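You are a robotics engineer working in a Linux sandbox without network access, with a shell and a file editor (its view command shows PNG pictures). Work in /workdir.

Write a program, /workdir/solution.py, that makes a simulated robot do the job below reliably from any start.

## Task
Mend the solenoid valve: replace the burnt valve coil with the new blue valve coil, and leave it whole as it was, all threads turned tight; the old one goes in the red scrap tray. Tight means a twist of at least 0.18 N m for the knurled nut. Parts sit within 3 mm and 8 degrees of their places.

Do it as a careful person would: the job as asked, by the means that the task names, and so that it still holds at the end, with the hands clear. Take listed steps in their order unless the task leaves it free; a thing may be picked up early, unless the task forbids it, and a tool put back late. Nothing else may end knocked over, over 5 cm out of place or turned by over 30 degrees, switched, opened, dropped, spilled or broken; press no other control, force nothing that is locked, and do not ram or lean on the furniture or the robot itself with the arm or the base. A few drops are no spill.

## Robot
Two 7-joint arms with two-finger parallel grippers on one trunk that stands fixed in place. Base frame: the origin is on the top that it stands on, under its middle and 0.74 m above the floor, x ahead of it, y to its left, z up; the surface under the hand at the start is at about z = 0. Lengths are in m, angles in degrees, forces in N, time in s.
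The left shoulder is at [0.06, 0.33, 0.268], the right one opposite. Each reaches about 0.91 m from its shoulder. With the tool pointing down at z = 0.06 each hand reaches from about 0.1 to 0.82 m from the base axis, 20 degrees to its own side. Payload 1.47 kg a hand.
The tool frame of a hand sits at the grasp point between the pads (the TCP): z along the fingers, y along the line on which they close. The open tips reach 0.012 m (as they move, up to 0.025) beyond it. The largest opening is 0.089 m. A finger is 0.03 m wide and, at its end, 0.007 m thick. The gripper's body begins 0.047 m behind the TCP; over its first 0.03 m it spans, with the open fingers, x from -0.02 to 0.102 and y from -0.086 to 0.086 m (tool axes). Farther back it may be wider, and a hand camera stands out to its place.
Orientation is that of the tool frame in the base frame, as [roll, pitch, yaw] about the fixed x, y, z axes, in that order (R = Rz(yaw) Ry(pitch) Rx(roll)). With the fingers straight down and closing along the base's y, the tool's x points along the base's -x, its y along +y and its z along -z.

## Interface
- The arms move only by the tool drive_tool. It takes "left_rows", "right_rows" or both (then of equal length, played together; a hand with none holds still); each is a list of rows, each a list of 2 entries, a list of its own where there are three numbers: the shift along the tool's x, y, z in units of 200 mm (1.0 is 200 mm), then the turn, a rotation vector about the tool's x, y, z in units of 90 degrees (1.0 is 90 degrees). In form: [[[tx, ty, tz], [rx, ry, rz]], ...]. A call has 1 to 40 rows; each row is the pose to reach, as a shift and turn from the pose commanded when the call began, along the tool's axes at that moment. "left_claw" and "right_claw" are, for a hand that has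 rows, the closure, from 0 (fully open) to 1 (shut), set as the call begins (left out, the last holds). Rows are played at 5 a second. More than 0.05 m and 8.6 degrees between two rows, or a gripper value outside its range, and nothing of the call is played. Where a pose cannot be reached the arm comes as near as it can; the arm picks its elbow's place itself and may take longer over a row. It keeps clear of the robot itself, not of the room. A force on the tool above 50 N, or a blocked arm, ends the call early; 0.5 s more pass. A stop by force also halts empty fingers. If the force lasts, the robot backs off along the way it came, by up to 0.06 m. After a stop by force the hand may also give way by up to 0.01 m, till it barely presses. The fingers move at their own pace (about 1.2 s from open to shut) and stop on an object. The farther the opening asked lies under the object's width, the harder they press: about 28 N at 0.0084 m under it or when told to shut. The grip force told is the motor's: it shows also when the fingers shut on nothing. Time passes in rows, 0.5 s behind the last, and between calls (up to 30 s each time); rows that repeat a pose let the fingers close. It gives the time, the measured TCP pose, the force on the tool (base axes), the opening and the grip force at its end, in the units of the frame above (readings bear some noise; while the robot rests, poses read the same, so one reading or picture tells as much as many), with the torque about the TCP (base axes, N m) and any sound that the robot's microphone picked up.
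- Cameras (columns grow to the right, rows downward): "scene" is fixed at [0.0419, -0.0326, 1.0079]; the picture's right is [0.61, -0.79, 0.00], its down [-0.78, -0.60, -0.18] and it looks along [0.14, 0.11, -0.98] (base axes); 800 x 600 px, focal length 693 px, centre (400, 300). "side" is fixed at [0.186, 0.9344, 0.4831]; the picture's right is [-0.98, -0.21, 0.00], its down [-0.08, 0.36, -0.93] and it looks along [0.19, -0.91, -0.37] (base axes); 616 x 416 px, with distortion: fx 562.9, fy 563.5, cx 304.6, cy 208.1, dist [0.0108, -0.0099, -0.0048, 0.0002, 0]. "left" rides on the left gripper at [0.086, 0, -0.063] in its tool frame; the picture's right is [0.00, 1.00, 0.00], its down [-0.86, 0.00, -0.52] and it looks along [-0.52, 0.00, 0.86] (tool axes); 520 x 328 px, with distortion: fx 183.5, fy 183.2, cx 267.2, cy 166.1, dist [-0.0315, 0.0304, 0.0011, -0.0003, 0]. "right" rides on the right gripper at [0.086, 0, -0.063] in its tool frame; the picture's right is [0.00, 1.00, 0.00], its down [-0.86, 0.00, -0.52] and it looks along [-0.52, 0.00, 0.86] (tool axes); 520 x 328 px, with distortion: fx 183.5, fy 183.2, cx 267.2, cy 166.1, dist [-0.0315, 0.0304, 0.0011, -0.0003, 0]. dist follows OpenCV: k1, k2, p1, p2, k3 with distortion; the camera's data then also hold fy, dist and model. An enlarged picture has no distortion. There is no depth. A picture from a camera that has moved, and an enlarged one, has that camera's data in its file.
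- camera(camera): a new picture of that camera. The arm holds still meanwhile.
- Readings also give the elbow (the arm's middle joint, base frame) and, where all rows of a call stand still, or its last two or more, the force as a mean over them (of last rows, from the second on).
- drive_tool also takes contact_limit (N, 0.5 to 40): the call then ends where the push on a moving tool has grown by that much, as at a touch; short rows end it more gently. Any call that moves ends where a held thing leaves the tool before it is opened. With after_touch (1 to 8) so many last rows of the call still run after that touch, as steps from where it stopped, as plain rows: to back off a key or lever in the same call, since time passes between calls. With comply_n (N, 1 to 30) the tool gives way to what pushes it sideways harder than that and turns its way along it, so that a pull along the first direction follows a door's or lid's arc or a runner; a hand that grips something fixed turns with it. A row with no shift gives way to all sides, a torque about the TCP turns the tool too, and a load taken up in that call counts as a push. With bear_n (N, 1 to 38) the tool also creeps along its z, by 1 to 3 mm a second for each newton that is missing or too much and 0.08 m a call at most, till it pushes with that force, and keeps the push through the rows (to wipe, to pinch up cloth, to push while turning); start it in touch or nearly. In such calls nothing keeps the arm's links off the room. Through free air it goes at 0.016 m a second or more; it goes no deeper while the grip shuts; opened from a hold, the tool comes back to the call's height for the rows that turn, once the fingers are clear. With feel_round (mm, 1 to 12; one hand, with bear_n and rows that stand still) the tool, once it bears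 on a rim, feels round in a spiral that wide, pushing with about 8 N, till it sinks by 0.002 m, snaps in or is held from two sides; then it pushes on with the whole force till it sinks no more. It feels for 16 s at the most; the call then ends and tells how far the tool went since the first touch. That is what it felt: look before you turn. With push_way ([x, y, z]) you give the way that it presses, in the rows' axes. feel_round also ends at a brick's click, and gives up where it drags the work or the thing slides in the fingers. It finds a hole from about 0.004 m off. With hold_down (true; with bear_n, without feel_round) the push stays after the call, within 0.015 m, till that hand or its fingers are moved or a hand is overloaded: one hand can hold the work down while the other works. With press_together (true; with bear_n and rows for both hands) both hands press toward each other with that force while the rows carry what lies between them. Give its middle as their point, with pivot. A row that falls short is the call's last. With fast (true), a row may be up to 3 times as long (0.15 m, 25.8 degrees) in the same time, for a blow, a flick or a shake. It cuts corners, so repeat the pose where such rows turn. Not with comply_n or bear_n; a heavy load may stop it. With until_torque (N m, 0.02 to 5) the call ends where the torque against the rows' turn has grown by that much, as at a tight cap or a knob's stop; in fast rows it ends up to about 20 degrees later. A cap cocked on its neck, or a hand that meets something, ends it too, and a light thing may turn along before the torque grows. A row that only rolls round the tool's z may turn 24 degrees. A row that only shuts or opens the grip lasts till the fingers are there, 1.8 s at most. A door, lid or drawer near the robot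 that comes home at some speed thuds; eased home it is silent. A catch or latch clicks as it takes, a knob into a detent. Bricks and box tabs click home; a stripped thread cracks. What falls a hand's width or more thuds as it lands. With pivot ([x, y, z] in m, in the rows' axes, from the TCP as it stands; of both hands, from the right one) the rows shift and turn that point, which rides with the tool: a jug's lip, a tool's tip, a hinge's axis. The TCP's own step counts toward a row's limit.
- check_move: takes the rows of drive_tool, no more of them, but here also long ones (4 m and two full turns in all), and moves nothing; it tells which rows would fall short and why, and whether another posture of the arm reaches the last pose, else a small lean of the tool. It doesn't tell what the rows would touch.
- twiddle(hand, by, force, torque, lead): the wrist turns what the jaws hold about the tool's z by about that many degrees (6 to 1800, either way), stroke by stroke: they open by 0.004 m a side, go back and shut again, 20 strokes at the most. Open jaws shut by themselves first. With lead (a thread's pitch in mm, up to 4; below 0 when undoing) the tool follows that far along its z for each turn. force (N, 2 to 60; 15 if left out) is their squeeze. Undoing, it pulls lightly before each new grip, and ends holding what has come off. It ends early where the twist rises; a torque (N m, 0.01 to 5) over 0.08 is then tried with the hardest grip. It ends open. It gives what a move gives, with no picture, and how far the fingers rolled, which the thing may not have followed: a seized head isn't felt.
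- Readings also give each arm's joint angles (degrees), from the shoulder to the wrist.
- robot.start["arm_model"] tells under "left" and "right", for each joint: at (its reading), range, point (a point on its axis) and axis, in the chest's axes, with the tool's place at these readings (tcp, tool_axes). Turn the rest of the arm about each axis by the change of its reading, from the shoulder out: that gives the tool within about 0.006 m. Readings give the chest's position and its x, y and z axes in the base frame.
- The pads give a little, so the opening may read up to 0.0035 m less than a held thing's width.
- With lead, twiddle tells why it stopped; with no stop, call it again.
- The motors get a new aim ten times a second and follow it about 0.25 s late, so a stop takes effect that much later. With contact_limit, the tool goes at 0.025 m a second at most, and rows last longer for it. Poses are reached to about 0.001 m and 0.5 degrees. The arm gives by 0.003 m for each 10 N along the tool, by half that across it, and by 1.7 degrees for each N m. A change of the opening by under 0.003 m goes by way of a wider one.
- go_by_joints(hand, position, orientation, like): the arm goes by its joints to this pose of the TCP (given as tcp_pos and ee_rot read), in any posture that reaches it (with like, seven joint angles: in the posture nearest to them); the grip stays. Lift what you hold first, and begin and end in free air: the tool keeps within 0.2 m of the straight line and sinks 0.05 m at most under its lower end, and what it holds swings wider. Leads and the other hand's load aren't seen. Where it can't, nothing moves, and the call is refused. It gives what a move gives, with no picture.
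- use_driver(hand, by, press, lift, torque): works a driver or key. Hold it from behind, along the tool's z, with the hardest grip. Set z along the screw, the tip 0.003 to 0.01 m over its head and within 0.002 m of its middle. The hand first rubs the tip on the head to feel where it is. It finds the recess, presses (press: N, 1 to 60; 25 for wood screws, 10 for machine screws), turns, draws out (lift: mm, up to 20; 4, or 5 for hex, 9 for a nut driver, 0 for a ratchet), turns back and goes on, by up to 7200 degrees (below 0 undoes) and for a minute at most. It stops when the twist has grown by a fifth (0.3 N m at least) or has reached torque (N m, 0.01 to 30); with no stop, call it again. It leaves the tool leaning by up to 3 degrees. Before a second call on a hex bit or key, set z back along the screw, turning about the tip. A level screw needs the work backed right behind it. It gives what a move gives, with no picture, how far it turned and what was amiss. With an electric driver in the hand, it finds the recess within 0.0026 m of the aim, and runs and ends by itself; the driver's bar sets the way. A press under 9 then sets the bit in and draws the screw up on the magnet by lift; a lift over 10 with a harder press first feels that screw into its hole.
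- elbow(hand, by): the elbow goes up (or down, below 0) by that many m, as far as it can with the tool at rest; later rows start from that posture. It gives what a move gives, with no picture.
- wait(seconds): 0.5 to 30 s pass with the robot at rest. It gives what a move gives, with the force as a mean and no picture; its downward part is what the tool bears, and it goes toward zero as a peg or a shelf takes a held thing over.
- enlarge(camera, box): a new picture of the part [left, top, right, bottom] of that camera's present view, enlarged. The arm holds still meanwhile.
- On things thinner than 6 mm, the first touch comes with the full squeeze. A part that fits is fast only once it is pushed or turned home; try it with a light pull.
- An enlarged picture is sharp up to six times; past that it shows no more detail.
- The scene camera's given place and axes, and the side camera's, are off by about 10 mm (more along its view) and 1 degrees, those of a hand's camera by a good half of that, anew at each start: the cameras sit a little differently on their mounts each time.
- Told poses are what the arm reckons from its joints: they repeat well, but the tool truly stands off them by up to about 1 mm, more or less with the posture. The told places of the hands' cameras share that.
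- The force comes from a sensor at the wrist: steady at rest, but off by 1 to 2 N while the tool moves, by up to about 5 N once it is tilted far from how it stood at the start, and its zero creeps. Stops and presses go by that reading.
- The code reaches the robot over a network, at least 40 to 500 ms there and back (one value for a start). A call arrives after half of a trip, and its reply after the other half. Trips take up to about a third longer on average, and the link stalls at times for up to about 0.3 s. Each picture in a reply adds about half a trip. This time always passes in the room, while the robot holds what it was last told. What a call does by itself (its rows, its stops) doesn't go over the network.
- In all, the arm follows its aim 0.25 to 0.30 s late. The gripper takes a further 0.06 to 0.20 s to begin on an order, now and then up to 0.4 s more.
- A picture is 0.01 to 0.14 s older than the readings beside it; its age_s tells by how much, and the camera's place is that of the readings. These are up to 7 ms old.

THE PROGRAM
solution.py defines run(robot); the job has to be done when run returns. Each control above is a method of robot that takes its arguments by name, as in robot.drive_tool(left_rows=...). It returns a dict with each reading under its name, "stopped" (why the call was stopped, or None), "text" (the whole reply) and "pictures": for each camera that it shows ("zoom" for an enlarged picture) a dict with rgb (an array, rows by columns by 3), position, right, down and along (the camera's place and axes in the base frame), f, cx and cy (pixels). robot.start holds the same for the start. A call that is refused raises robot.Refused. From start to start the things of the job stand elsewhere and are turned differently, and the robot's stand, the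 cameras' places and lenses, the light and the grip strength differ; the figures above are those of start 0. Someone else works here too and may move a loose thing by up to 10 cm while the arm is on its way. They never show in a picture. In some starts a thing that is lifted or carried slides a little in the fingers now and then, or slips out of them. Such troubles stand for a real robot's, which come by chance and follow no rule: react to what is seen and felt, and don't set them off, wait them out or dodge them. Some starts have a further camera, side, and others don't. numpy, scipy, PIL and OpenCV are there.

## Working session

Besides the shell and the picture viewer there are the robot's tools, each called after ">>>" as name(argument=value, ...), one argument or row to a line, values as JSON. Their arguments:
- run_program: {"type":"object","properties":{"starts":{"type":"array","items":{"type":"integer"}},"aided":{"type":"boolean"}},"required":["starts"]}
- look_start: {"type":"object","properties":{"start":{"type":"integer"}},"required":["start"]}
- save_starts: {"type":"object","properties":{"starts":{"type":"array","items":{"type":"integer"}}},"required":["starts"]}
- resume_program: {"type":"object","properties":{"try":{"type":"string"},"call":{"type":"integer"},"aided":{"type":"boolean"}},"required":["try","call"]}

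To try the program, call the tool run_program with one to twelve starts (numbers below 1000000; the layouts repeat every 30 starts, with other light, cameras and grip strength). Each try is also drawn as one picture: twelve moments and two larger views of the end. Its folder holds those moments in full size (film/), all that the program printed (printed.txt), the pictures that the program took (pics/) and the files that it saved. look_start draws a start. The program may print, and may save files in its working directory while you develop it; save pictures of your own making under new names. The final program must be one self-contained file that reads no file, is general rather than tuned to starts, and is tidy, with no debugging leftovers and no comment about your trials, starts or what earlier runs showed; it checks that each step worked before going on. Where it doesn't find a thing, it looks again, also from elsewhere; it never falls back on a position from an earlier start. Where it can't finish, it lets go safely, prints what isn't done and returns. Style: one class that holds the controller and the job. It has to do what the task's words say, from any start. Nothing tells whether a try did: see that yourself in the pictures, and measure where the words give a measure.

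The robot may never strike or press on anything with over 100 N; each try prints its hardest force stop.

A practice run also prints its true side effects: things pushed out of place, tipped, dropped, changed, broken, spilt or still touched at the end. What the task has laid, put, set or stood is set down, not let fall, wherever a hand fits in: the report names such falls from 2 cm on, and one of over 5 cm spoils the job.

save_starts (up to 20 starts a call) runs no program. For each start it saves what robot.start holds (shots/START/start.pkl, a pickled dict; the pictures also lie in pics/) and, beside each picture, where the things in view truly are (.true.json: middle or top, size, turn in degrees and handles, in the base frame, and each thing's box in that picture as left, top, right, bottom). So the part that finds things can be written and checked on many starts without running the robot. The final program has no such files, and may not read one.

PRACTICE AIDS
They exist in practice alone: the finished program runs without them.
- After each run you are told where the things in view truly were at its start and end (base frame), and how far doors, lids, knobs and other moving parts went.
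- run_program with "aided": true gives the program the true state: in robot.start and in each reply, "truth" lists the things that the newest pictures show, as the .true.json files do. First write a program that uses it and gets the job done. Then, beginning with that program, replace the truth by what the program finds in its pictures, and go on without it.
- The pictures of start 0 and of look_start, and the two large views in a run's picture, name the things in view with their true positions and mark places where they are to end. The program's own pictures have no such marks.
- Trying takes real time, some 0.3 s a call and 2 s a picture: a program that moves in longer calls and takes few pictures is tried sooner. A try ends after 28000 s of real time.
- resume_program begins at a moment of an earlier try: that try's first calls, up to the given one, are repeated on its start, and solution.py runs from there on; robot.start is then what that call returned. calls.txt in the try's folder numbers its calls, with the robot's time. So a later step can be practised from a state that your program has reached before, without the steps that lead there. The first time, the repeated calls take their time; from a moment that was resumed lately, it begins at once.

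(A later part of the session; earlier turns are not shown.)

```bash
cd /workdir && sed -n 1,380p src/e_job.py
```

```text
# ---------------------------------------------------------------- the job

STEM_TOP = 0.097
TIGHT = 0.25
PITCHES = (-28, 55)
FIRM = (1, 1, 0, 1, 1, 1)

# Each part's width and half height, how far beyond the TCP its middle is held, and its height when seated.
PARTS = {
    "nut": SimpleNamespace(width=0.028, half=0.0075, depth=0.0205, seat=0.0955),
    "old coil": SimpleNamespace(width=0.04, half=0.019, depth=0.013, seat=0.069),
    "new coil": SimpleNamespace(width=0.04, half=0.019, depth=0.013, seat=0.069),
}


def cheapest(options):
    """The things of (cost, thing) pairs, cheapest first and without those that can't be had."""
    return [thing for cost, thing in sorted(options, key=lambda option: option[0]) if np.isfinite(cost)]


def span(name, in_hand):
    """The opening that just clears a part, with its connector, at a pose in the tool frame."""
    corners = np.vstack([solid.foot for solid in MODELS[name].solids])
    return 2 * np.abs(corners @ in_hand[1, :3]).max()


def pitch_of(in_hand):
    """How far the tool is pitched when the part that it holds stands upright."""
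    return np.degrees(np.arctan2(in_hand[0, 2], -in_hand[2, 2]))


def held_square(name, in_hand):
    """Whether a part lies in the fingers well enough to go on the stem."""
    return abs(pitch_of(in_hand)) < 12 and span(name, in_hand) < PARTS[name].width + MM


class ValveMender:
    """The controller of both arms, and the job. A step that goes wrong raises RuntimeError."""

    def __init__(self, robot):
        self.robot = robot
        self.readings = dict(robot.start)
        self.arms = {hand: make_arm(robot.start, hand) for hand in SIDES}
        self.hand = "left"
        self.gains = {}
        self.lenses = {}
        self.mounts = {hand: np.eye(4) for hand in SIDES}
        self.calibrated = set()
        self.bounds = None
        self.things = {}
        self.fitted = {name: shift(z=PARTS[name].seat) for name in ("old coil", "nut")}
        self.held = None
        self.in_hand = None

    # ------------------------------------------------------------ readings

    def call(self, control, **arguments):
        try:
            reply = getattr(self.robot, control)(**arguments)
        except self.robot.Refused as refusal:
            raise RuntimeError(f"{control} was refused: {refusal}") from None
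        self.readings.update(reply)
        return reply

    def tool(self, hand=None):
        hand = hand or self.hand
        pose = shift(*self.readings[f"{hand}_tcp_pos"])
        pose[:3, :3] = Rotation.from_euler("xyz", self.readings[f"{hand}_ee_rot"], degrees=True).as_matrix()
        return pose

    def gap(self, hand=None):
        return self.readings[f"{hand or self.hand}_finger_gap"]

    def angles(self, hand=None):
        return np.array(self.readings[f"{hand or self.hand}_joint angles"])

    def check_grip(self):
        """Notice a held part's loss, and remember where it happened."""
        if self.held and self.gap() < PARTS[self.held].width - 0.004:
            name, self.held = self.held, None
            self.things[name] = shift(*self.tool()[:2, 3], PARTS[name].half)
            raise RuntimeError(f"the {name} isn't in the fingers")

    # ------------------------------------------------------------ room to move

    def solids(self, *left_out):
        """The known things, as (solids, pose) pairs."""
        poses = {**self.things, **{name: self.things["valve"] @ place for name, place in self.fitted.items()
                                   if "valve" in self.things}}
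        return [(MODELS[name].solids, pose) for name, pose in poses.items() if name not in left_out]

    def room(self, balls, *left_out):
        """How far each ball is from the bench, from the known things and from walls at the mat's edges."""
        x, y, z = balls[:, :3].T
        back, right, left = self.bounds
        distances = [clearance(solids, pose, balls[:, :3]) for solids, pose in self.solids(*left_out)]
        return np.min([z, back - x, y - right, left - y, *distances], axis=0) - balls[:, 3]

    def strain(self, tool, gap=None, touching=None, hand=None):
        """How awkward a tool pose is: about 0 when easy, infinite when out of reach or in something."""
        hand = hand or self.hand
        arm, other = self.arms[hand], next(name for name in SIDES if name != hand)
        angles = posture(arm, tool)
        if angles is None:
            return np.inf
        own = arm_balls(arm, angles, self.gap(hand) if gap is None else gap)
        room = self.room(np.vstack([own.hand, own.fore, own.fingers]), touching)
        if room.min() < 0:
            return np.inf
        beside = arm_balls(self.arms[other], posture(self.arms[other], self.parking(other)), 0.0)
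        itself = min(between(own.hand, own.upper) + 0.02,
                     between(np.vstack([own.hand, own.fore]), np.vstack([MAST, beside.upper, beside.fore, beside.hand])))
        tight = [room[:-len(own.fingers)].min() / 0.03, itself / 0.04, slack(arm, angles).min() / 15]
        return (np.maximum(1 - np.array(tight), 0) ** 2).sum() + 0.2 * (angles[6] / 180) ** 2

    def parking(self, hand):
        _, right, left = self.bounds
        return hanging((0.28, np.clip(0.42 * SIDES[hand], right + 0.17, left - 0.17), 0.36), 0)

    def free_places(self):
        """Places on the bare mat, near the valve but well clear of everything."""
        valve = self.things["valve"][:3, 3]
        grid = np.array([(x, valve[1] + y, 0.0) for x in np.arange(0.12, 0.5, 0.02) for y in np.arange(-0.3, 0.31, 0.02)])
        fixed = [MAST[0, :2], *(arm.points[0, :2] for arm in self.arms.values())]
        room = np.min([*(np.linalg.norm(grid[:, :2] - point, axis=1) - 0.1 for point in fixed),
                       *(clearance(solids, pose, grid) for solids, pose in self.solids())], axis=0)
        reach = np.linalg.norm(grid[:, :2] - self.arms[self.hand].points[0, :2], axis=1)
        cost = np.linalg.norm(grid - valve, axis=1) + 8 * np.maximum(0.075 - room, 0) + 8 * np.maximum(0.26 - reach, 0)
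        return cheapest(zip(np.where(room > 0.035, cost, np.inf), grid))[:6]

    # ------------------------------------------------------------ moving

    def rows(self, goal, step):
        """Rows of at most step that lead straight to a pose."""
        change = inverse(self.tool()) @ goal
        way, twist = change[:3, 3], rotation_vector(change)
        count = int(np.clip(np.ceil(max(np.linalg.norm(way) / step, np.linalg.norm(twist) / 6)), 1, 40))
        return {f"{self.hand}_rows": [[(way * share / 0.2).tolist(), (twist * share / 90).tolist()]
                                      for share in np.arange(1, count + 1) / count]}

    def drive(self, goal, step, **options):
        """Go straight toward a pose; tells why the move was stopped, if it was."""
        stopped = self.call("drive_tool", **self.rows(goal, step), **options)["stopped"]
        self.check_grip()
        return stopped

    def move(self, goal, step=0.015):
        stopped = self.drive(goal, step)
        if stopped or apart(self.tool(), goal) > 0.004:
            raise RuntimeError(f"a move fell short: {stopped or 'out of reach'}")

    def rise(self, height, step=0.015):
        self.move(shift(z=height) @ self.tool(), step)

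    def feel(self, goal, step=0.002, force=3.0):
        """Go toward a pose till something is touched; tells how much of the way is left."""
        for _ in range(3):
            before = self.tool()
            if not self.drive(goal, step, contact_limit=force) or apart(before, self.tool()) < MM:
                break
        return apart(self.tool(), goal)

    def set_gap(self, gap):
        if abs(gap - self.gap()) > 0.002:
            claw = float(np.clip(1 - gap / 0.089, 0, 1))
            self.call("drive_tool", **self.rows(self.tool(), 1.0), **{f"{self.hand}_claw": claw})

    def passable(self, postures):
        """Whether the arm, and what it holds, stays clear of things on its way through postures."""
        rooms = []
        for start, end in zip([self.angles(), *postures], postures):
            for angles in np.linspace(start, end, 16):
                own = arm_balls(self.arms[self.hand], angles, self.gap())
                load = [[*(own.tool @ self.in_hand)[:3, 3], 1.3 * PARTS[self.held].half]] if self.held else []
                rooms.append(self.room(np.vstack([own.hand, own.fore, own.fingers, *load])))
        return (np.min(rooms, axis=0) > np.minimum(0.015, np.minimum(rooms[0], rooms[-1]) - 0.003)).all()

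    def travel(self, goal):
        """Go by the joints to a pose, on the lowest clear way; tells whether there was one."""
        for height in (0.0, 0.1, 0.17, 0.25, 0.36):
            stops = [shift(z=height - end[2, 3]) @ end for end in (self.tool(), goal) if end[2, 3] < height - 0.01]
            postures = [posture(self.arms[self.hand], stop) for stop in (*stops, goal)]
            if all(angles is not None for angles in postures) and self.passable(postures):
                if all(self.swing(stop, angles) for stop, angles in zip((*stops, goal), postures)):
                    return True
        return False

    def swing(self, goal, angles):
        """One move by the joints; tells whether the robot found a way."""
        orientation = Rotation.from_matrix(goal[:3, :3]).as_euler("xyz", degrees=True)
        try:
            stopped = self.call("go_by_joints", hand=self.hand, position=goal[:3, 3].tolist(),
                                orientation=orientation.tolist(), like=angles.tolist())["stopped"]
        except RuntimeError:
            return False
        self.check_grip()
        if stopped:
            raise RuntimeError(f"a move was stopped: {stopped}")
        return True

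    def travel_to_any(self, goals):
        for goal in goals[:12]:
            if self.travel(goal):
                return goal
        raise RuntimeError("there is no way to where the hand is needed")

    def in_reach(self, goal):
        return "short" not in self.call("check_move", **self.rows(goal, 0.01))["text"]

    def choose_hand(self, *points):
        """Work with the hand that gets best at these points, and put the other out of its way."""
        def cost(hand):
            ways = list(itertools.product(range(0, 360, 45), (0, 30)))
            return 0.3 * (hand != self.hand) + sum(
                min(5.0, *(self.strain(hanging(point, yaw, pitch), 0.04, hand=hand) + pitch / 30 for yaw, pitch in ways))
                for point in points)

        best = min(SIDES, key=cost)
        self.hand = next(hand for hand in SIDES if hand != best)
        self.park()
        self.hand = best
        if best not in self.calibrated:
            self.calibrate()

    def park(self):
        if apart(self.tool(), self.parking(self.hand)) > 0.02:
            self.travel_to_any([self.parking(self.hand)])

    # ------------------------------------------------------------ looking

    def view_of(self, camera, picture):
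        screens = [(fingers(self.gap(camera)), self.tool(camera))] if camera in SIDES else []
        return make_view(picture, self.gains[camera], self.mounts.get(camera), screens)

    def glance(self, camera):
        picture = self.call("camera", camera=camera)["pictures"][camera]
        self.gains.setdefault(camera, mat_gain(picture["rgb"]))
        view = self.view_of(camera, picture)
        if camera in SIDES:
            self.lenses[camera] = view, self.tool(camera)
        return view

    def zoom(self, point, size):
        """An enlarged picture from the working hand, about size high at a point."""
        wide, tool = self.lenses[self.hand]
        point = apply(tool @ inverse(self.tool()), point)
        frame = np.array(wide.image.shape[1::-1])
        half = frame / 2 * min(size * wide.focus[1] / apply(inverse(eye(wide)), point)[2] / frame[1], 0.98)
        middle = np.clip(project(wide, point), half, frame - half)
        box = [*(middle - half).tolist(), *(middle + half).tolist()]
        return self.view_of(self.hand, self.call("enlarge", camera=self.hand, box=box)["pictures"]["zoom"])

    def on_mat(self, view, points):
        """Which points are within the mat's bounds and not behind the leaflet, with its drawings."""
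        back, right, left = self.bounds
        hidden = crosses(MODELS["leaflet"].solids, self.things["leaflet"], points, eye(view)[:3, 3])
        return (points[:, 0] > -0.05) & (points[:, 0] < back) & (points[:, 1] > right) & (points[:, 1] < left) & ~hidden

    def overlook(self, x, y):
        """Take the hand up to where its camera looks straight down on a place, and look."""
        self.travel_to_any(cheapest((self.strain(pose), pose) for pose in
                                    (hanging((x, y, 0.3), yaw, pitch) for yaw in range(0, 360, 30) for pitch in (0, 20))))
        return self.glance(self.hand)

    def look_about(self, near):
        """Pictures in which to seek a thing: from where the cameras are, then from elsewhere."""
        yield [self.glance(self.hand)]
        for x, y in (near[:2], (0.3, near[1] - 0.15), (0.3, near[1] + 0.15), (0.3, 0.0)):
            try:
                view = self.overlook(np.clip(x, 0.26, 0.36), y)
            except RuntimeError:
                continue
            yield [view, *(self.glance(camera) for camera in self.gains if camera != self.hand)]

    def recognise(self, name, views):
        """Note the pose of a thing that stands on the mat; tells whether the pictures show it."""
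        found = [spot(name, view, self.on_mat) for view in views]
        poses = np.array([pose for pose, share in found if share > 0.25]).reshape(-1, 4, 4)
        if not len(poses):
            return False
        scores = colour_score(MODELS[name], poses, views)
        if scores.max() > 0:
            self.things[name] = poses[scores.argmax()]
        return scores.max() > 0

    def seek(self, name):
        near = self.things.get(name, self.tool())[:3, 3]
        if not any(self.recognise(name, views) for views in self.look_about(near)):
            raise RuntimeError(f"the {name} isn't to be seen")

    def circle(self, point, height, offsets):
        """Take the hand to one side of a point after another, with the TCP so far off it; yields at each."""
        used = []
        for offset in offsets:
            options = []
            for yaw, back, up in itertools.product(range(0, 360, 20), (0.0, 0.05), (0.0, 0.05)):
                pose = hanging((*point[:2], height + up + back), yaw) @ shift(offset[0] + back, offset[1])
                crowding = sum(3 * np.exp(-(wrap(yaw - other) / 70) ** 2) for other in used)
                options.append((self.strain(pose) + crowding + 8 * (back + up), pose))
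            used.append(heading(self.travel_to_any(cheapest(options))[:3, 0]))
            yield

    def valve_group(self):
        return [(MODELS["valve"], np.eye(4)), *((MODELS[name], place) for name, place in self.fitted.items())]

    def valve_views(self):
        return [self.zoom(apply(self.things["valve"], height * UP), size) for height, size in ((0.04, 0.17), (0.078, 0.075))]

    def seek_valve(self):
        """Find the valve anew; of the two ways round that look alike, it is taken to stand as before."""
        before = self.things["valve"]
        self.seek("valve")
        if self.things["valve"][:3, 0] @ before[:3, 0] < 0:
            self.things["valve"] = self.things["valve"] @ turn(z=180)

    def calibrate(self):
        """Learn how the hand's camera sits, and just where the valve is, by looking at it from four sides."""
        self.set_gap(0.089)
        self.overlook(*self.things["valve"][:2, 3])
        self.seek_valve()
        valve, mount, views = self.things["valve"], self.mounts[self.hand], []
        mount[:] = np.eye(4)
        for _ in self.circle(valve[:3, 3], 0.15, [(0.05, 0.0), (0.0, 0.03), (0.0, -0.03), (0.0, 0.0)]):
            views += self.valve_views()
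        valve, _ = fit_edges(self.valve_group(), valve, views[::2], FLAT, [20, 14, 10, 6, 3], mount=mount)
        if "old coil" in self.fitted:
            valve = max((valve, valve @ turn(z=180)), key=lambda pose: connector_support(
                "old coil", pose @ self.fitted["old coil"], views[1::2], [], 2.5 * MM))
        valve, share = fit_edges(self.valve_group(), valve, views, FIRM, [3, 2, 1.5, 1, 1], mount=mount)
        if share < 0.6:
            mount[:] = np.eye(4)
            raise RuntimeError("the pictures of the valve don't agree")
        self.things["valve"] = valve
        self.calibrated.add(self.hand)

    def load(self):
        """What the hand holds, as (solids, pose) pairs."""
        return [(MODELS[self.held].solids, self.tool() @ self.in_hand)] if self.held else []

    def track_valve(self):
        """Measure the valve from where the hand is; gives the close view of its top."""
        views = self.valve_views()
        screens = self.load() + [(MODELS[name].solids, self.things["valve"] @ place) for name, place in self.fitted.items()]
        group = self.valve_group()[:1]
        valve, _ = fit_edges(group, self.things["valve"], views[:1], FLAT, [8, 5, 3], screens)
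        valve, share = fit_edges(group, valve, views, (1, 1, 1, 0, 0, 1), [2, 1.5, 1, 1], screens)
        if share < 0.5:
            self.retreat()
            self.seek_valve()
            raise RuntimeError("the valve has been moved")
        self.things["valve"] = valve
        return views[1]

    def on_stem(self, height, yaw=0.0):
        """The pose of a part on the stem."""
        return upright(self.things["valve"] @ shift(z=STEM_TOP)) @ shift(z=height - STEM_TOP) @ turn(z=yaw)

    def track_held(self):
        """Measure how the part lies in the fingers."""
        guess = self.tool() @ self.in_hand
        view = self.zoom(guess[:3, 3], 0.075)
        pose, share = refine_part(self.held, guess, [view], [])
        if share < 0.5:
            raise RuntimeError(f"the {self.held} has shifted far in the fingers")
        self.in_hand = inverse(self.tool()) @ pose

    def inspect(self, name, point):
        """Look at a place from three sides; gives the pose of the part if it is there."""
        views, screens = [], self.solids(name)
        for _ in self.circle(point, point[2] + 0.09, [(0.04, 0.0)] * 3):
            views.append(self.zoom(point, 0.11))
        pose, share = fit_part(name, point, views, screens)
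        return pose if share > 0.5 else None

    def find(self, name):
        """Find a loose part and measure its pose."""
        near = self.things.get(name, self.things["valve"])[:3, 3]
        self.set_gap(0.089)
```

```bash
cd /workdir && sed -n 381,900p src/e_job.py
```

```text
        places = itertools.chain([near] * (name in self.things),
                                 (place for views in self.look_about(near)
                                  for place in part_places(name, views, self.on_mat)[:2]))
        for place in places:
            self.things[name] = shift(*place)
            pose = self.inspect(name, place)
            if pose is not None:
                self.things[name] = pose
                return
        raise RuntimeError(f"the {name} isn't to be seen")

    # ------------------------------------------------------------ handling parts

    def grasps(self, name, pose, liking):
        """Tool poses from which a part can be gripped, best first; liking prices its pose in the hand."""
        part, options = PARTS[name], []
        for yaw in range(0, 360, 15):
            along = pose @ hanging((0, 0, 0), yaw)
            plumb = np.degrees(np.arctan2(-along[2, 0], -along[2, 2]))
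            if abs(along[2, 1]) > 0.5:
                continue
            for pitch in (-plumb, PITCHES[0], 0, 20, 40, PITCHES[1]):
                if not PITCHES[0] <= pitch <= PITCHES[1]:
                    continue
                tool = along @ turn(y=plumb + pitch) @ shift(z=-part.depth)
                gap = span(name, inverse(tool) @ pose) + 0.014
                balls = placed(tool, np.vstack([finger_balls(gap), finger_balls(part.width)]))
                lifts = np.arange(14) * MM
                clear = self.room(np.vstack([placed(shift(z=lift), balls) for lift in lifts]), name) > 0
                tool = shift(z=lifts[clear.reshape(len(lifts), -1).all(axis=1).argmax()]) @ tool
                in_hand = inverse(tool) @ pose
                if abs(in_hand[0, 3]) < 0.012 and in_hand[2, 3] < finger_reach(part.width) - MM:
                    options.append((self.strain(tool, gap, name) + liking(in_hand) + abs(along[2, 1]), tool))
        return cheapest(options)

    def grip(self, name, pose, liking):
        """Close the fingers on a part, after a last look at it from close by."""
        for grasp in self.grasps(name, pose, liking)[:8]:
            if self.travel(grasp @ shift(z=-0.05)) and self.in_reach(grasp):
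                break
        else:
            raise RuntimeError(f"the {name} can't be reached")
        in_hand = inverse(grasp) @ pose
        self.set_gap(span(name, in_hand) + 0.014)
        seen, share = fit_edges([(MODELS[name], np.eye(4))], pose, [self.zoom(pose[:3, 3], 0.08)],
                                (1, 1, 0, 0, 0, 0), [3, 2, 1], self.solids(name))
        if share < 0.45:
            raise RuntimeError(f"the {name} has been moved")
        if self.feel(seen @ inverse(in_hand), 0.005, 6.0) > 0.002:
            raise RuntimeError(f"the fingers met something on the way to the {name}")
        self.in_hand = inverse(self.tool()) @ seen
        self.set_gap(0.0)
        self.take(name)

    def take(self, name):
        self.held = name
        self.things.pop(name, None)
        self.fitted.pop(name, None)
        self.check_grip()

    def lift(self):
        """Lift the held part straight up, off the stem if it is on it."""
        pose = self.tool() @ self.in_hand
        if np.linalg.norm(pose[:2, 3] - self.things["valve"][:2, 3]) < 0.01:
            self.rise(max(STEM_TOP + PARTS[self.held].half + 0.015 - pose[2, 3], MM), 0.004)
        else:
            self.rise(0.03, 0.006)

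    def release(self):
        """Let go of the held part where it is, and draw the fingers off it."""
        name, self.held = self.held, None
        self.things[name] = self.tool() @ self.in_hand
        self.set_gap(self.gap() + 0.016)
        self.move(self.tool() @ shift(z=-0.05), 0.01)

    def set_down(self, places, pitch):
        """Set the held part down, gently, on the first of some places that can be reached."""
        corners = np.vstack([end for solid in MODELS[self.held].solids for end in (solid.foot, solid.top)])
        lowest = np.vstack([apply(self.in_hand, corners), finger_balls(self.gap())[:, :3] + [0, 0, 0.004]])
        options = []
        for (rank, place), yaw in itertools.product(enumerate(places), range(0, 360, 30)):
            tool = hanging(place, yaw, pitch) @ shift(*-self.in_hand[:3, 3])
            tool = shift(z=place[2] - apply(tool, lowest)[:, 2].min()) @ tool
            detour = abs(wrap(yaw - heading(self.tool()[:3, 0]))) / 900
            options.append((self.strain(shift(z=0.006) @ tool, self.gap() + 0.016) + 0.05 * rank + detour,
                            shift(z=0.04) @ tool))
        return shift(z=-0.04) @ self.travel_to_any(cheapest(options))

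    def lower(self, rest):
        if self.feel(shift(z=0.006) @ rest, 0.005) > 0.012 or not 0.002 < self.feel(shift(z=-0.012) @ rest) < 0.025:
            raise RuntimeError(f"the {self.held} didn't come to rest where it should")
        self.release()

    def put_aside(self):
        """Stand the held part on the bare mat, as upright as the grip allows."""
        self.lower(self.set_down(self.free_places(), np.clip(pitch_of(self.in_hand), *PITCHES)))

    def fetch(self, name):
        """Get a part squarely into the fingers, standing it up first if it lies or can't be gripped so."""
        def liking(in_hand):
            pitch = pitch_of(in_hand)
            if not held_square(name, in_hand):
                return 2.5 + abs(pitch - np.clip(pitch, *PITCHES)) / 12 + 60 * (span(name, in_hand) - PARTS[name].width)
            if name == "nut":
                return abs(pitch) / 10
            fitting = self.strain(self.on_stem(STEM_TOP) @ inverse(in_hand), PARTS[name].width, name)
            return abs(pitch) / 10 + min(fitting, 0.8) + 0.1 * in_hand[0, 1] + 0.5 * abs(in_hand[1, 1])

        for _ in range(5):
            if self.held == name and held_square(name, self.in_hand):
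                return
            if self.held:
                self.put_aside()
            self.choose_hand(*((*self.things[thing][:2, 3], z) for thing, z in ((name, 0.08), ("valve", 0.14))
                               if thing in self.things))
            self.find(name)
            self.grip(name, self.things[name], liking)
            self.lift()
        raise RuntimeError(f"the {name} can't be gripped squarely")

    def hold_over_stem(self):
        """Bring the held part into line with the stem, just over its tip; gives its turn on the valve."""
        part = PARTS[self.held]
        options = []
        for yaw in range(-180, 180, 15):
            tool = self.on_stem(STEM_TOP + part.half + 0.02, yaw) @ inverse(self.in_hand)
            if self.held == "nut":
                options.append((self.stroke_strain(tool, 1), tool))
            else:
                options.append((self.strain(shift(z=-0.06) @ tool) + 0.5 * (yaw != 0) + abs(yaw) / 200, tool))
        self.travel_to_any(cheapest(options))
        for _ in range(4):
            self.track_held()
            self.track_valve()
            if not held_square(self.held, self.in_hand):
                raise RuntimeError(f"the {self.held} has turned in the fingers")
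            yaw = heading((inverse(self.things["valve"]) @ self.tool() @ self.in_hand)[:3, 0])
            yaw *= self.held == "nut" or abs(yaw) > 10
            goal = self.on_stem(STEM_TOP + part.half + 0.004, yaw) @ inverse(self.in_hand)
            if apart(goal, self.tool()) < MM:
                break
            self.move(goal, 0.005)
        return yaw

    def slide_on(self, height, grain):
        """Lower the held part over the stem to a height; where it catches, try so much to each side."""
        yaw = self.hold_over_stem()
        rings = [(radius * grain, angle) for radius in (1, 2, 3) for angle in range(0, 360, 60 // radius)]
        for radius, angle in [(0.0, 0), *rings]:
            aside = shift(*turn(z=angle)[:3, 0] * radius)
            goal = aside @ self.on_stem(height - 0.004, yaw) @ inverse(self.in_hand)
            self.move(shift(z=self.tool()[2, 3] - goal[2, 3]) @ goal)
            left = self.feel(goal, 0.0015)
            if 0.0022 < left < 0.0058:
                return yaw
            self.rise(0.002)
            self.track_held()
        raise RuntimeError(f"the {self.held} doesn't go down the stem")

    # ------------------------------------------------------------ the nut

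    def stroke_strain(self, tool, way):
        """The worst strain in the strokes that turn the nut one way and end at a tool pose."""
        poses = [tool @ turn(z=way * angle) for angle in (-40, 0, 50, 100, 150)]
        postures = [posture(self.arms[self.hand], pose) for pose in poses]
        if any(angles is None for angles in postures) or np.abs(np.diff(postures, axis=0)).max() > 90:
            return np.inf
        return max(self.strain(pose, 0.04, "nut") for pose in poses)

    def track_nut(self):
        """Measure the valve and how high the nut sits on its stem."""
        view = self.track_valve()
        found = [fit_edges([(MODELS["nut"], np.eye(4))], self.on_stem(height), [view], (0, 0, 1, 0, 0, 0), [2, 1],
                           self.solids("nut")) for height in PARTS["nut"].seat + np.arange(0, 0.01, 0.003)]
        pose, share = max(found, key=lambda fit: fit[1])
        if share < 0.4:
            self.things["nut"] = self.things["valve"] @ self.fitted.pop("nut")
            raise RuntimeError("the nut isn't on the stem")
        self.fitted["nut"] = shift(z=(inverse(self.things["valve"]) @ pose)[2, 3])
        return self.fitted["nut"][2, 3]

    def turn_nut(self, by, **options):
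        """Centre the open fingers on the nut and turn it; tells why the turning stopped, if it did."""
        self.retreat()
        tools = [self.on_stem(0.15) @ hanging((0, 0, 0), yaw) for yaw in range(0, 360, 15)]
        self.travel_to_any(cheapest((self.stroke_strain(tool, np.sign(by)), tool) for tool in tools))
        self.set_gap(PARTS["nut"].width + 0.014)
        for _ in range(3):
            middle = self.on_stem(self.track_nut() + PARTS["nut"].depth)[:3, 3]
            goal = hanging(middle, heading(self.tool()[:3, 0]))
            far = apart(goal, self.tool()) > 0.003
            if self.feel(goal, 0.005, 6.0) > 0.002:
                raise RuntimeError("the fingers met something on the way to the nut")
            if not far:
                break
        return self.call("twiddle", hand=self.hand, by=by, lead=float(np.sign(by)), **options)["stopped"]

    # ------------------------------------------------------------ the steps

    def survey(self):
        for self.hand in ("right", "left"):
            self.move(hanging((0.3, self.tool()[1, 3], 0.33), 180, 25), 0.03)
        views = [self.glance(camera) for camera in self.robot.start["pictures"]]
        back, right, left = mat_bounds(views)
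        self.bounds = back, min(right, -0.44), max(left, 0.44)
        self.things["leaflet"] = spot_leaflet(views)
        self.recognise("board", views)
        for place in part_places("new coil", views, self.on_mat)[:1]:
            self.things["new coil"] = shift(*place)
        for name in ("valve", "tray"):
            if not self.recognise(name, views):
                self.seek(name)

    def take_nut_off(self):
        if "nut" in self.fitted:
            self.choose_hand((*self.things["valve"][:2, 3], 0.14))
            if not any(self.turn_nut(-720) and self.gap() < PARTS["nut"].width + 0.002 for _ in range(7)):
                raise RuntimeError("the nut doesn't come off")
            self.in_hand = shift(z=PARTS["nut"].depth) @ turn(x=180)
            self.take("nut")
            self.lift()
        if self.held:
            self.put_aside()

    def scrap_old_coil(self):
        name = "old coil"
        if self.held != name:
            start = self.things.get(name, self.things["valve"])
            self.choose_hand((*start[:2, 3], 0.14), (*self.things["tray"][:2, 3], 0.07))
            if name in self.fitted:
                self.set_gap(0.089)
                next(self.circle(start[:3, 3], 0.14, [(0.0, 0.0)]))
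                self.track_valve()
                pose = self.on_stem(PARTS[name].seat)
            else:
                self.find(name)
                pose = self.things[name]
            self.grip(name, pose, lambda in_hand: abs(pitch_of(in_hand)) / 100 + 200 * span(name, in_hand)
                      + 0.5 * abs(in_hand[1, 1]))
            self.lift()
        for _ in range(4):
            tray = self.things["tray"]
            rest = self.set_down([apply(tray, 0.004 * UP)], np.clip(pitch_of(self.in_hand), -10, 30))
            self.things["tray"], share = fit_edges([(MODELS["tray"], np.eye(4))], tray, [self.glance(self.hand)], FLAT,
                                                   [20, 14, 8, 4, 3], self.load())
            if share < 0.4:
                self.things["tray"] = tray
                self.seek("tray")
            elif apart(tray, self.things["tray"]) < 0.008:
                return self.lower(rest)
        raise RuntimeError("the tray isn't under the hand")

    def fit_new_coil(self):
        name = "new coil"
        if name not in self.fitted:
            self.fetch(name)
            yaw = self.slide_on(PARTS[name].seat, 0.0006)
            self.release()
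            del self.things[name]
            self.fitted[name] = shift(z=PARTS[name].seat) @ turn(z=yaw)
        self.align_coil()

    def check_coil(self):
        """Look at the new coil on the valve, from its connector's side; gives how far it is turned."""
        name, valve = "new coil", self.things["valve"]
        side = heading(-(valve @ self.fitted[name])[:3, 1])
        self.set_gap(0.089)
        poses = [(yaw, hanging((*valve[:2, 3], 0.14), side + yaw) @ shift(back))
                 for yaw in range(-75, 76, 15) for back in (0.0, 0.03)]
        self.travel_to_any(cheapest((self.strain(pose) + abs(yaw) / 80, pose) for yaw, pose in poses))
        view = self.track_valve()
        pose, share = fit_edges([(BARRELS[name], np.eye(4))], self.on_stem(PARTS[name].seat), [view],
                                (1, 1, 1, 0, 0, 0), [3, 2, 1], self.solids(name))
        pose, support = find_connector(name, pose, [view], self.solids(name), ends=(0,))
        place = inverse(self.things["valve"]) @ pose
        if share < 0.5 or support < 0 or apart(place, shift(z=PARTS[name].seat)) > 0.0025:
            raise RuntimeError("the new coil isn't seen on its seat")
        self.fitted[name] = place
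        return heading(place[:3, 0])

    def align_coil(self):
        """Turn the new coil on the stem till its connector points the way the old one's did."""
        name = "new coil"
        for _ in range(6):
            yaw = self.check_coil()
            if abs(yaw) < 2.5:
                return
            pose = self.things["valve"] @ self.fitted[name]
            change = turn(z=-np.clip(yaw, -70, 70))
            self.grip(name, pose, lambda in_hand: abs(pitch_of(in_hand)) + 500 * span(name, in_hand)
                      + self.strain(pose @ change @ inverse(in_hand), 0.056, name))
            self.move(pose @ change @ inverse(pose) @ self.tool())
            self.release()
            self.fitted[name] = inverse(self.things["valve"]) @ self.things.pop(name)
        raise RuntimeError("the new coil doesn't stay in line")

    def fit_nut(self):
        if "nut" not in self.fitted:
            self.fetch("nut")
            self.slide_on(PARTS["nut"].seat + 0.006, 0.0008)
            self.held = None
            self.fitted["nut"] = shift(z=PARTS["nut"].seat + 0.006)
            self.call("twiddle", hand=self.hand, by=576, lead=1, torque=TIGHT)
        if not any(self.turn_nut(720, torque=TIGHT) for _ in range(5)):
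            raise RuntimeError("the nut doesn't get tight")
        if self.track_nut() > PARTS["nut"].seat + MM:
            raise RuntimeError("the nut isn't down on the coil")
        self.rise(0.03)
        self.check_coil()

    def clear_hands(self):
        for self.hand in (self.hand, *SIDES):
            self.park()

    def retreat(self):
        """Draw the hand up, clear of the work."""
        if not self.held:
            self.set_gap(max(self.gap(), 0.042))
        if self.tool()[2, 3] < 0.14:
            self.rise(0.15 - self.tool()[2, 3], 0.006)

    def attempt(self, step, tries=6):
        """Try a step till it works; tells whether it did."""
        for _ in range(tries):
            try:
                step()
                return True
            except RuntimeError as trouble:
                print(f"{step.__name__}: {trouble}")
            try:
                self.call("wait", seconds=1.0)
                self.check_grip()
                self.retreat()
            except RuntimeError as trouble:
                print(f"{step.__name__}: {trouble}")
        return False

    def mend(self):
        steps = [(self.survey, "finding the things"),
                 (self.take_nut_off, "taking the nut off"),
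                 (self.scrap_old_coil, "putting the burnt coil in the tray"),
                 (self.fit_new_coil, "fitting the blue coil"),
                 (self.fit_nut, "tightening the nut"),
                 (self.clear_hands, "taking the hands clear")]
        while steps and self.attempt(steps[0][0]):
            steps.pop(0)
        if not steps:
            print("The valve is mended.")
            return
        if self.held:
            self.attempt(self.put_aside, 2)
        if self.bounds:
            self.attempt(self.clear_hands, 1)
        print("Not done: " + ", ".join(words for _, words in steps) + ".")


def run(robot):
    ValveMender(robot).mend()
```

```bash
cd /workdir && cat dev_tail.py dv.py vw.py d2.py lay.py; ls runs
```

```text
# ================================================================ DEV ONLY
import pickle as _pk, builtins as _bi, time as _tm, traceback as _tb
np.set_printoptions(precision=2,suppress=True,linewidth=200)
_f=open('out.txt','w'); _depth=[0]; _log=[]
def _p(*a): _bi.print('  '*_depth[0]+' '.join(str(x) for x in a),file=_f,flush=True)
def print(*a): _bi.print(*a); _p('PRINT',*a)
def _s(x):
    if isinstance(x,np.ndarray) and x.shape==(4,4):
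        y=x if x[2,2]>-0.3 else x@turn(x=180)
        return '<%.1f %.1f %.1f y%.1f l%.1f%s>'%(*x[:3,3]*1000,heading(upright(y)[:3,0]),lean(y),'' if y is x else 'v')
    if isinstance(x,np.ndarray) and x.size<8: return str((x*1000).round(1))
    if isinstance(x,(float,np.floating)): return '%.4g'%x
    if isinstance(x,(str,int,bool,np.bool_)) or x is None: return str(x)
    if isinstance(x,(tuple,list)): return '('+','.join(_s(y) for y in x[:3])+(',..%d'%len(x) if len(x)>3 else '')+')'
    return '.'
def _trace(n):
    g=getattr(ValveMender,n)
    def w(self,*a,**k):
        _p(n,*[_s(x) for x in a]); _depth[0]+=1
        try: r=g(self,*a,**k)
        finally: _depth[0]-=1
        ex=''
        if n in('track_held','grip'): ex='in_hand '+_s(self.in_hand)+' pitch %.1f'%pitch_of(self.in_hand)
        if n=='calibrate': ex='mount %s %s'%(self.mounts[self.hand][:3,3]*1000,rotation_vector(self.mounts[self.hand]))
        if n=='choose_hand': ex=self.hand
        if n=='survey': ex=str(np.array(self.bounds))+str({k:_s(v) for k,v in self.things.items()})
        if ex or _s(r) not in('None','.'): _p(' =',n,_s(r),ex)
        return r
    w.__name__=n; setattr(ValveMender,n,w)
for _n in [k for k,v in vars(ValveMender).items() if callable(v) and k[0]!='_' and k not in 'call tool gap angles check_grip solids room strain parking rows drive move rise set_gap passable swing view_of glance zoom on_mat valve_group valve_views load on_stem stroke_strain take in_reach travel travel_to_any circle look_about free_places pose_of force twist other fitting_cost'.split()]: _trace(_n)
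def _tf(n):
    g=globals()[n]
    def w(*a,**k):
        _q[0]+=1
        try: r=g(*a,**k)
        finally: _q[0]-=1
        if not _q[0]:
            nm=a[0] if isinstance(a[0],str) else next((k for D in(MODELS,BARRELS) for k,v in D.items() if v is a[0][0][0]),'?')
            _p('~',n,nm,_s(r),_tr(nm))
        return r
    globals()[n]=w
_q=[0]; _T={}
_NM={'leaflet':'valve leaflet','tray':'red scrap tray','valve':'solenoid valve','board':'spares board','new coil':'blue valve coil','old coil':'burnt valve coil','nut':'knurled nut'}
def _tr(n):
    t=_T.get(_NM.get(n)); return 'TRUE %s y%.0f t%s'%([round(c*1000) for c in t['centre']],t['yaw'],t.get('tilt')) if t else ''
for _n in('fit_edges','fit_part','refine_part','find_connector','part_places','spot'): _tf(_n)
class _R:
    def __init__(s,r): s.r=r; s.start=r.start; s.Refused=r.Refused; s.job=None
    def __getattr__(s,n):
        def f(**k):
            j=s.job; h=j.hand
            try: r=getattr(s.r,n)(**k)
            except s.Refused as e: _p('REFUSED',n,str(e)[:150],k if n!='drive_tool' else ''); raise
            for t in r.get('truth') or []:
                if 'centre' in t: _T[t['name']]=t
            if n in('camera','enlarge'):
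                pic=list(r['pictures'].values())[0]
                _log.append(dict(pic=pic,cam=k['camera'],tag='/'.join(x.name for x in _tb.extract_stack()[-9:-3] if x.name not in('w','<listcomp>','<genexpr>','mend','attempt','run')),r={a:b for a,b in {**j.readings,**r}.items() if a.startswith(('left','right'))},T=dict(_T),things=dict(j.things),fitted=dict(j.fitted),held=j.held,in_hand=j.in_hand,bounds=j.bounds,mounts={a:b.copy() for a,b in j.mounts.items()}))
                _p('pic',len(_log)-1,k['camera'])
            elif n=='check_move':
                if 'short' in r['text']: _p('check',r['text'][:200])
            else:
                j.readings.update(r); a={x:(round(y,2) if isinstance(y,float) else y) for x,y in k.items() if not x.endswith('rows') and x not in('hand','position','orientation','like')}
                _p('>',n[:5],h[0],a or '','t%.0f'%r['time_s'],_s(j.tool()),'F',r[h+'_ft_force'],'Tz',r[h+'_torque'][2],'g%.1f'%(r[h+'_finger_gap']*1000),*(['q',[round(x) for x in r[h+'_joint angles']]] if n!='drive_tool' else []),*(['STOP',r['stopped'][:110]] if r['stopped'] else []),*([l for l in r['text'].split('\n') if not l.startswith(('left','right','chest','time_s','stopped'))]))
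            return r
        return f
def run(robot):
    R=_R(robot); R.job=j=ValveMender(R); t0=_tm.process_time()
    try: _main(j)
    except Exception: _p(_tb.format_exc()); _bi.print('CRASH',_tb.format_exc()[-300:])
    _p('cpu',_tm.process_time()-t0); _pk.dump(_log,open('log.pkl','wb'))
def _main(j): j.mend()
import pickle,glob,time,mos
for f in sorted(glob.glob('src/[a-x]_*.py')): exec(compile(open(f).read(),f,'exec'))
np.set_printoptions(precision=2,suppress=True,linewidth=170)
def tool_of(l,h):
    T=shift(*l['r'][h+'_tcp_pos']); T[:3,:3]=Rotation.from_euler('xyz',l['r'][h+'_ee_rot'],degrees=True).as_matrix(); return T
def load(run):
    L=pickle.load(open(f'runs/{run}/log.pkl','rb')); G={}; M={'left':np.eye(4),'right':np.eye(4)}
    for l in L:
        c=l['cam']; G.setdefault(c,mat_gain(l['pic']['rgb']))
        l['v']=make_view(l['pic'],G[c],M.get(c),[(fingers(l['r'][c+'_finger_gap']),tool_of(l,c))] if c in M else [])
    return L,M
def show(view,items,scale=1,reach=None):
    im=np.clip(view.image[:,:,::-1]*150,0,255).astype('u1'); im=cv2.resize(im,None,fx=scale,fy=scale,interpolation=cv2.INTER_CUBIC)
    for shape,pose in items:
        i,p,t,o=visible_edges(shape,pose,view,[(s.solids,q) for s,q in items])
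        for u in (project(view,p)+0.5)*scale-0.5:
            if abs(u).max()<5000: cv2.circle(im,(int(u[0]*16),int(u[1]*16)),16,(255,0,255),-1,cv2.LINE_AA,4)
    return im
def pr(T): return f'{T[:3,3]*1000} yaw {heading(upright(T)[:3,0]):.1f} lean {lean(T):.1f}'
def load2(run):
    L=pickle.load(open(f'runs/{run}/log.pkl','rb')); G={}
    for l in L:
        c=l['cam']; G.setdefault(c,mat_gain(l['pic']['rgb']))
        l['v']=make_view(l['pic'],G[c],L[-1]['mounts'].get(c),[(fingers(l['r'][c+'_finger_gap']),tool_of(l,c))] if c in SIDES else [])
    return L
def items(l):
    it=[(MODELS[n],p) for n,p in l['things'].items()]
    if 'valve' in l['things']: it+=[(MODELS[n],l['things']['valve']@p) for n,p in l['fitted'].items()]
    if l['held']: it.append((MODELS[l['held']],tool_of(l,l['cam'] if l['cam'] in SIDES else 'left')@l['in_hand']))
    return it
def job_at(l,hand='left',s=0):
    st=pickle.load(open(f'shots/{s%30}/start.pkl','rb')); j=ValveMender(SimpleNamespace(start=st)); j.readings.update(l['r']); j.hand=hand
    j.things=dict(l['things']); j.fitted=dict(l['fitted']); j.held=l['held']; j.in_hand=l['in_hand']; j.bounds=l['bounds']; return j
from dv import *
import sys
# vw.py cols w overlay run:idx,idx ...
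ims=[]
for a in sys.argv[4:]:
    r,idx=a.split(':'); L=load2(r)
    for i in eval('['+idx+']'):
        l=L[i]; im=show(l['v'],items(l) if sys.argv[3]=='1' else [],1); cv2.putText(im,f"{r.split('start')[1]}#{i} {l['tag'].split('/')[-1]}",(3,20),0,0.7,(0,255,255),2); ims.append(im)
mos.mosaic(ims,'pics/m.png',int(sys.argv[1]),int(sys.argv[2]))
from dims import *
import sys
runs=['010_start27']+[f'011_start{s}' for s in(30,31,33,48,58,39)]
def coil(wr,wh,cr,br,lw,ld,l0,l1,px,pd,p0,p1):
    pins=[block(x - 0.4, x + 0.4, -pd, -ld, p0, p1, "steel") for x in (-px, 0, px)]
    return [(model([rod(wr,-wh,wh,'blue',''),rod(cr,-19,19,'cap'),mark(0,0,19.05,br,sides=32),mark(0,0,-19.05,br,180,sides=32),block(-lw,lw,-ld,-15,l0,l1,'steel'),*pins],3),np.eye(4))]
def truepose(t): return shift(*t['centre'])@turn(z=t['yaw'])@shift(y=.0035)
_model=model
def model(p,sp): return _model(p,sp*1.01237)
def valv(pl,pt,bx,by,b0,b1,hr,hl,hz,sx,sy,sz,sr,tx,ty,tz,tr,xr,xz,ur,uz,mr,mz):
    corners = list(itertools.product((-1, 1), repeat=2))
    return [(model([block(-70, 70, -50, 50, pl, pt, "slate"),block(-bx,bx,-by,by,b0,b1, "brass"),block(-22, 22, -22, 22, 42, 47, ""),rod(hr,-hl,hl, "brass", sides=6, at=shift(z=hz) @ turn(y=90)),
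       rod(xr,46,xz,'','steel',sides=6),rod(ur,49,uz,'steel',sides=24),rod(mr,86,mz,'steel',sides=24),
                  *(mark(sx * x, sy * y, sz, sr) for x, y in corners),*(mark(tx * x, ty * y, tz, tr) for x, y in corners)], 6),np.eye(4))]
if __name__=='__main__':
  sets=[]
  for r in runs:
    L=load2(r)
    if sys.argv[1]=='c':
        I=[l for l in L if l['tag'].endswith('inspect') and 'new coil' not in l['fitted'] and l['T'].get('burnt valve coil',{'centre':[0,0,1]})['centre'][2]<0.03]
        for k in range(0,len(I)-2,3):
            t=I[k+2]['T']['blue valve coil']
            if t['tilt']<3:
                vs=[l['v'] for l in I[k:k+3]]; P,q=fit_edges([(MODELS['new coil'],np.eye(4))],truepose(t),vs,FREE,[4,2,1])
                if q>0.8: sets.append([vs,P])
    else:
        I=[l for l in L if l['tag'].endswith('valve_views') and not l['fitted'] and l['held']][:4]
        for k in range(0,len(I),2):
            for l in I[k:k+2]: l['v'].screens.append(([rod(24,-24,24,'')],tool_of(l,l['cam'])@l['in_hand']))
            sets.append([[l['v'] for l in I[k:k+2]],I[k]['things']['valve']])
  print(len(sets))
  if sys.argv[1]=='c': P=fitdims(coil,dict(wr=20,wh=18,cr=19.4,br=7.5,lw=10.5,ld=22.8,l0=-11.5,l1=11.5,px=6.5,pd=27,p0=-7.5,p1=-1.2),sets,5); G=coil(**P)
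  else:
    L,M=load('007_start4'); t=L[5]['T']['solenoid valve']
    P=dict(pl=8,pt=11.6,bx=23.5,by=19,b0=13,b1=43,hr=14.9,hl=40.5,hz=26.8,sx=59,sy=39,sz=13.2,sr=2.7,tx=17.4,ty=17.4,tz=48,tr=2.3,xr=12,xz=50,ur=7,uz=87,mr=4.8,mz=97)
    for i in(3,5):
        V,q=fit_edges(valv(**P),shift(*t['centre'][:2])@turn(z=t['yaw']),[L[i]['v']],(1,1,1,0,0,1),[20,14,10,6,3,2]); sets.insert(0,[[L[i]['v']],V])
    P=fitdims(valv,P,sets,4); G=valv(**P)
  mos.mosaic([show(v,[(G[0][0],S[1])],1) for S in sets[:4] for v in S[0]][:6],'pics/m%s.png'%sys.argv[1],3,520)
import json,glob,pickle,numpy as np
NM={'leaflet':'valve leaflet','tray':'red scrap tray','valve':'solenoid valve','board':'spares board','new coil':'blue valve coil'}
def truth(s):
    T={}
    for f in glob.glob(f'shots/{s}/pics/*.true.json'): T.update({t['name']:t for t in json.load(open(f))['things'] if 'centre' in t})
    return T
if __name__=='__main__':
  for s in range(30):
    T=truth(s); d=pickle.load(open(f'shots/{s}/start.pkl','rb'))
    o=f'{s:2d}'
    for n in NM:
        t=T.get(NM[n]); o+=f" {n[0].upper()}({t['centre'][0]*100:.0f},{t['centre'][1]*100:.0f},{t['yaw']:.0f})" if t else ' -'
    for h in('left','right'): o+=' %s(%.0f,%.0f,%.0f,%.0f)'%(h[0],*np.array(d[h+'_tcp_pos'])*100,d[h+'_joint angles'][6])
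    print(o,'side' in d['pictures'])
  print(truth(28)['blue valve coil'],truth(0)['blue valve coil'])
003_start0
004_start4
005_start4
006_start4
007_start4
008_start0
008_start1
008_start18
008_start2
008_start21
008_start26
008_start28
008_start29
009_start27
010_start27
011_start30
011_start31
011_start32
011_start33
011_start39
011_start48
011_start56
011_start58
```

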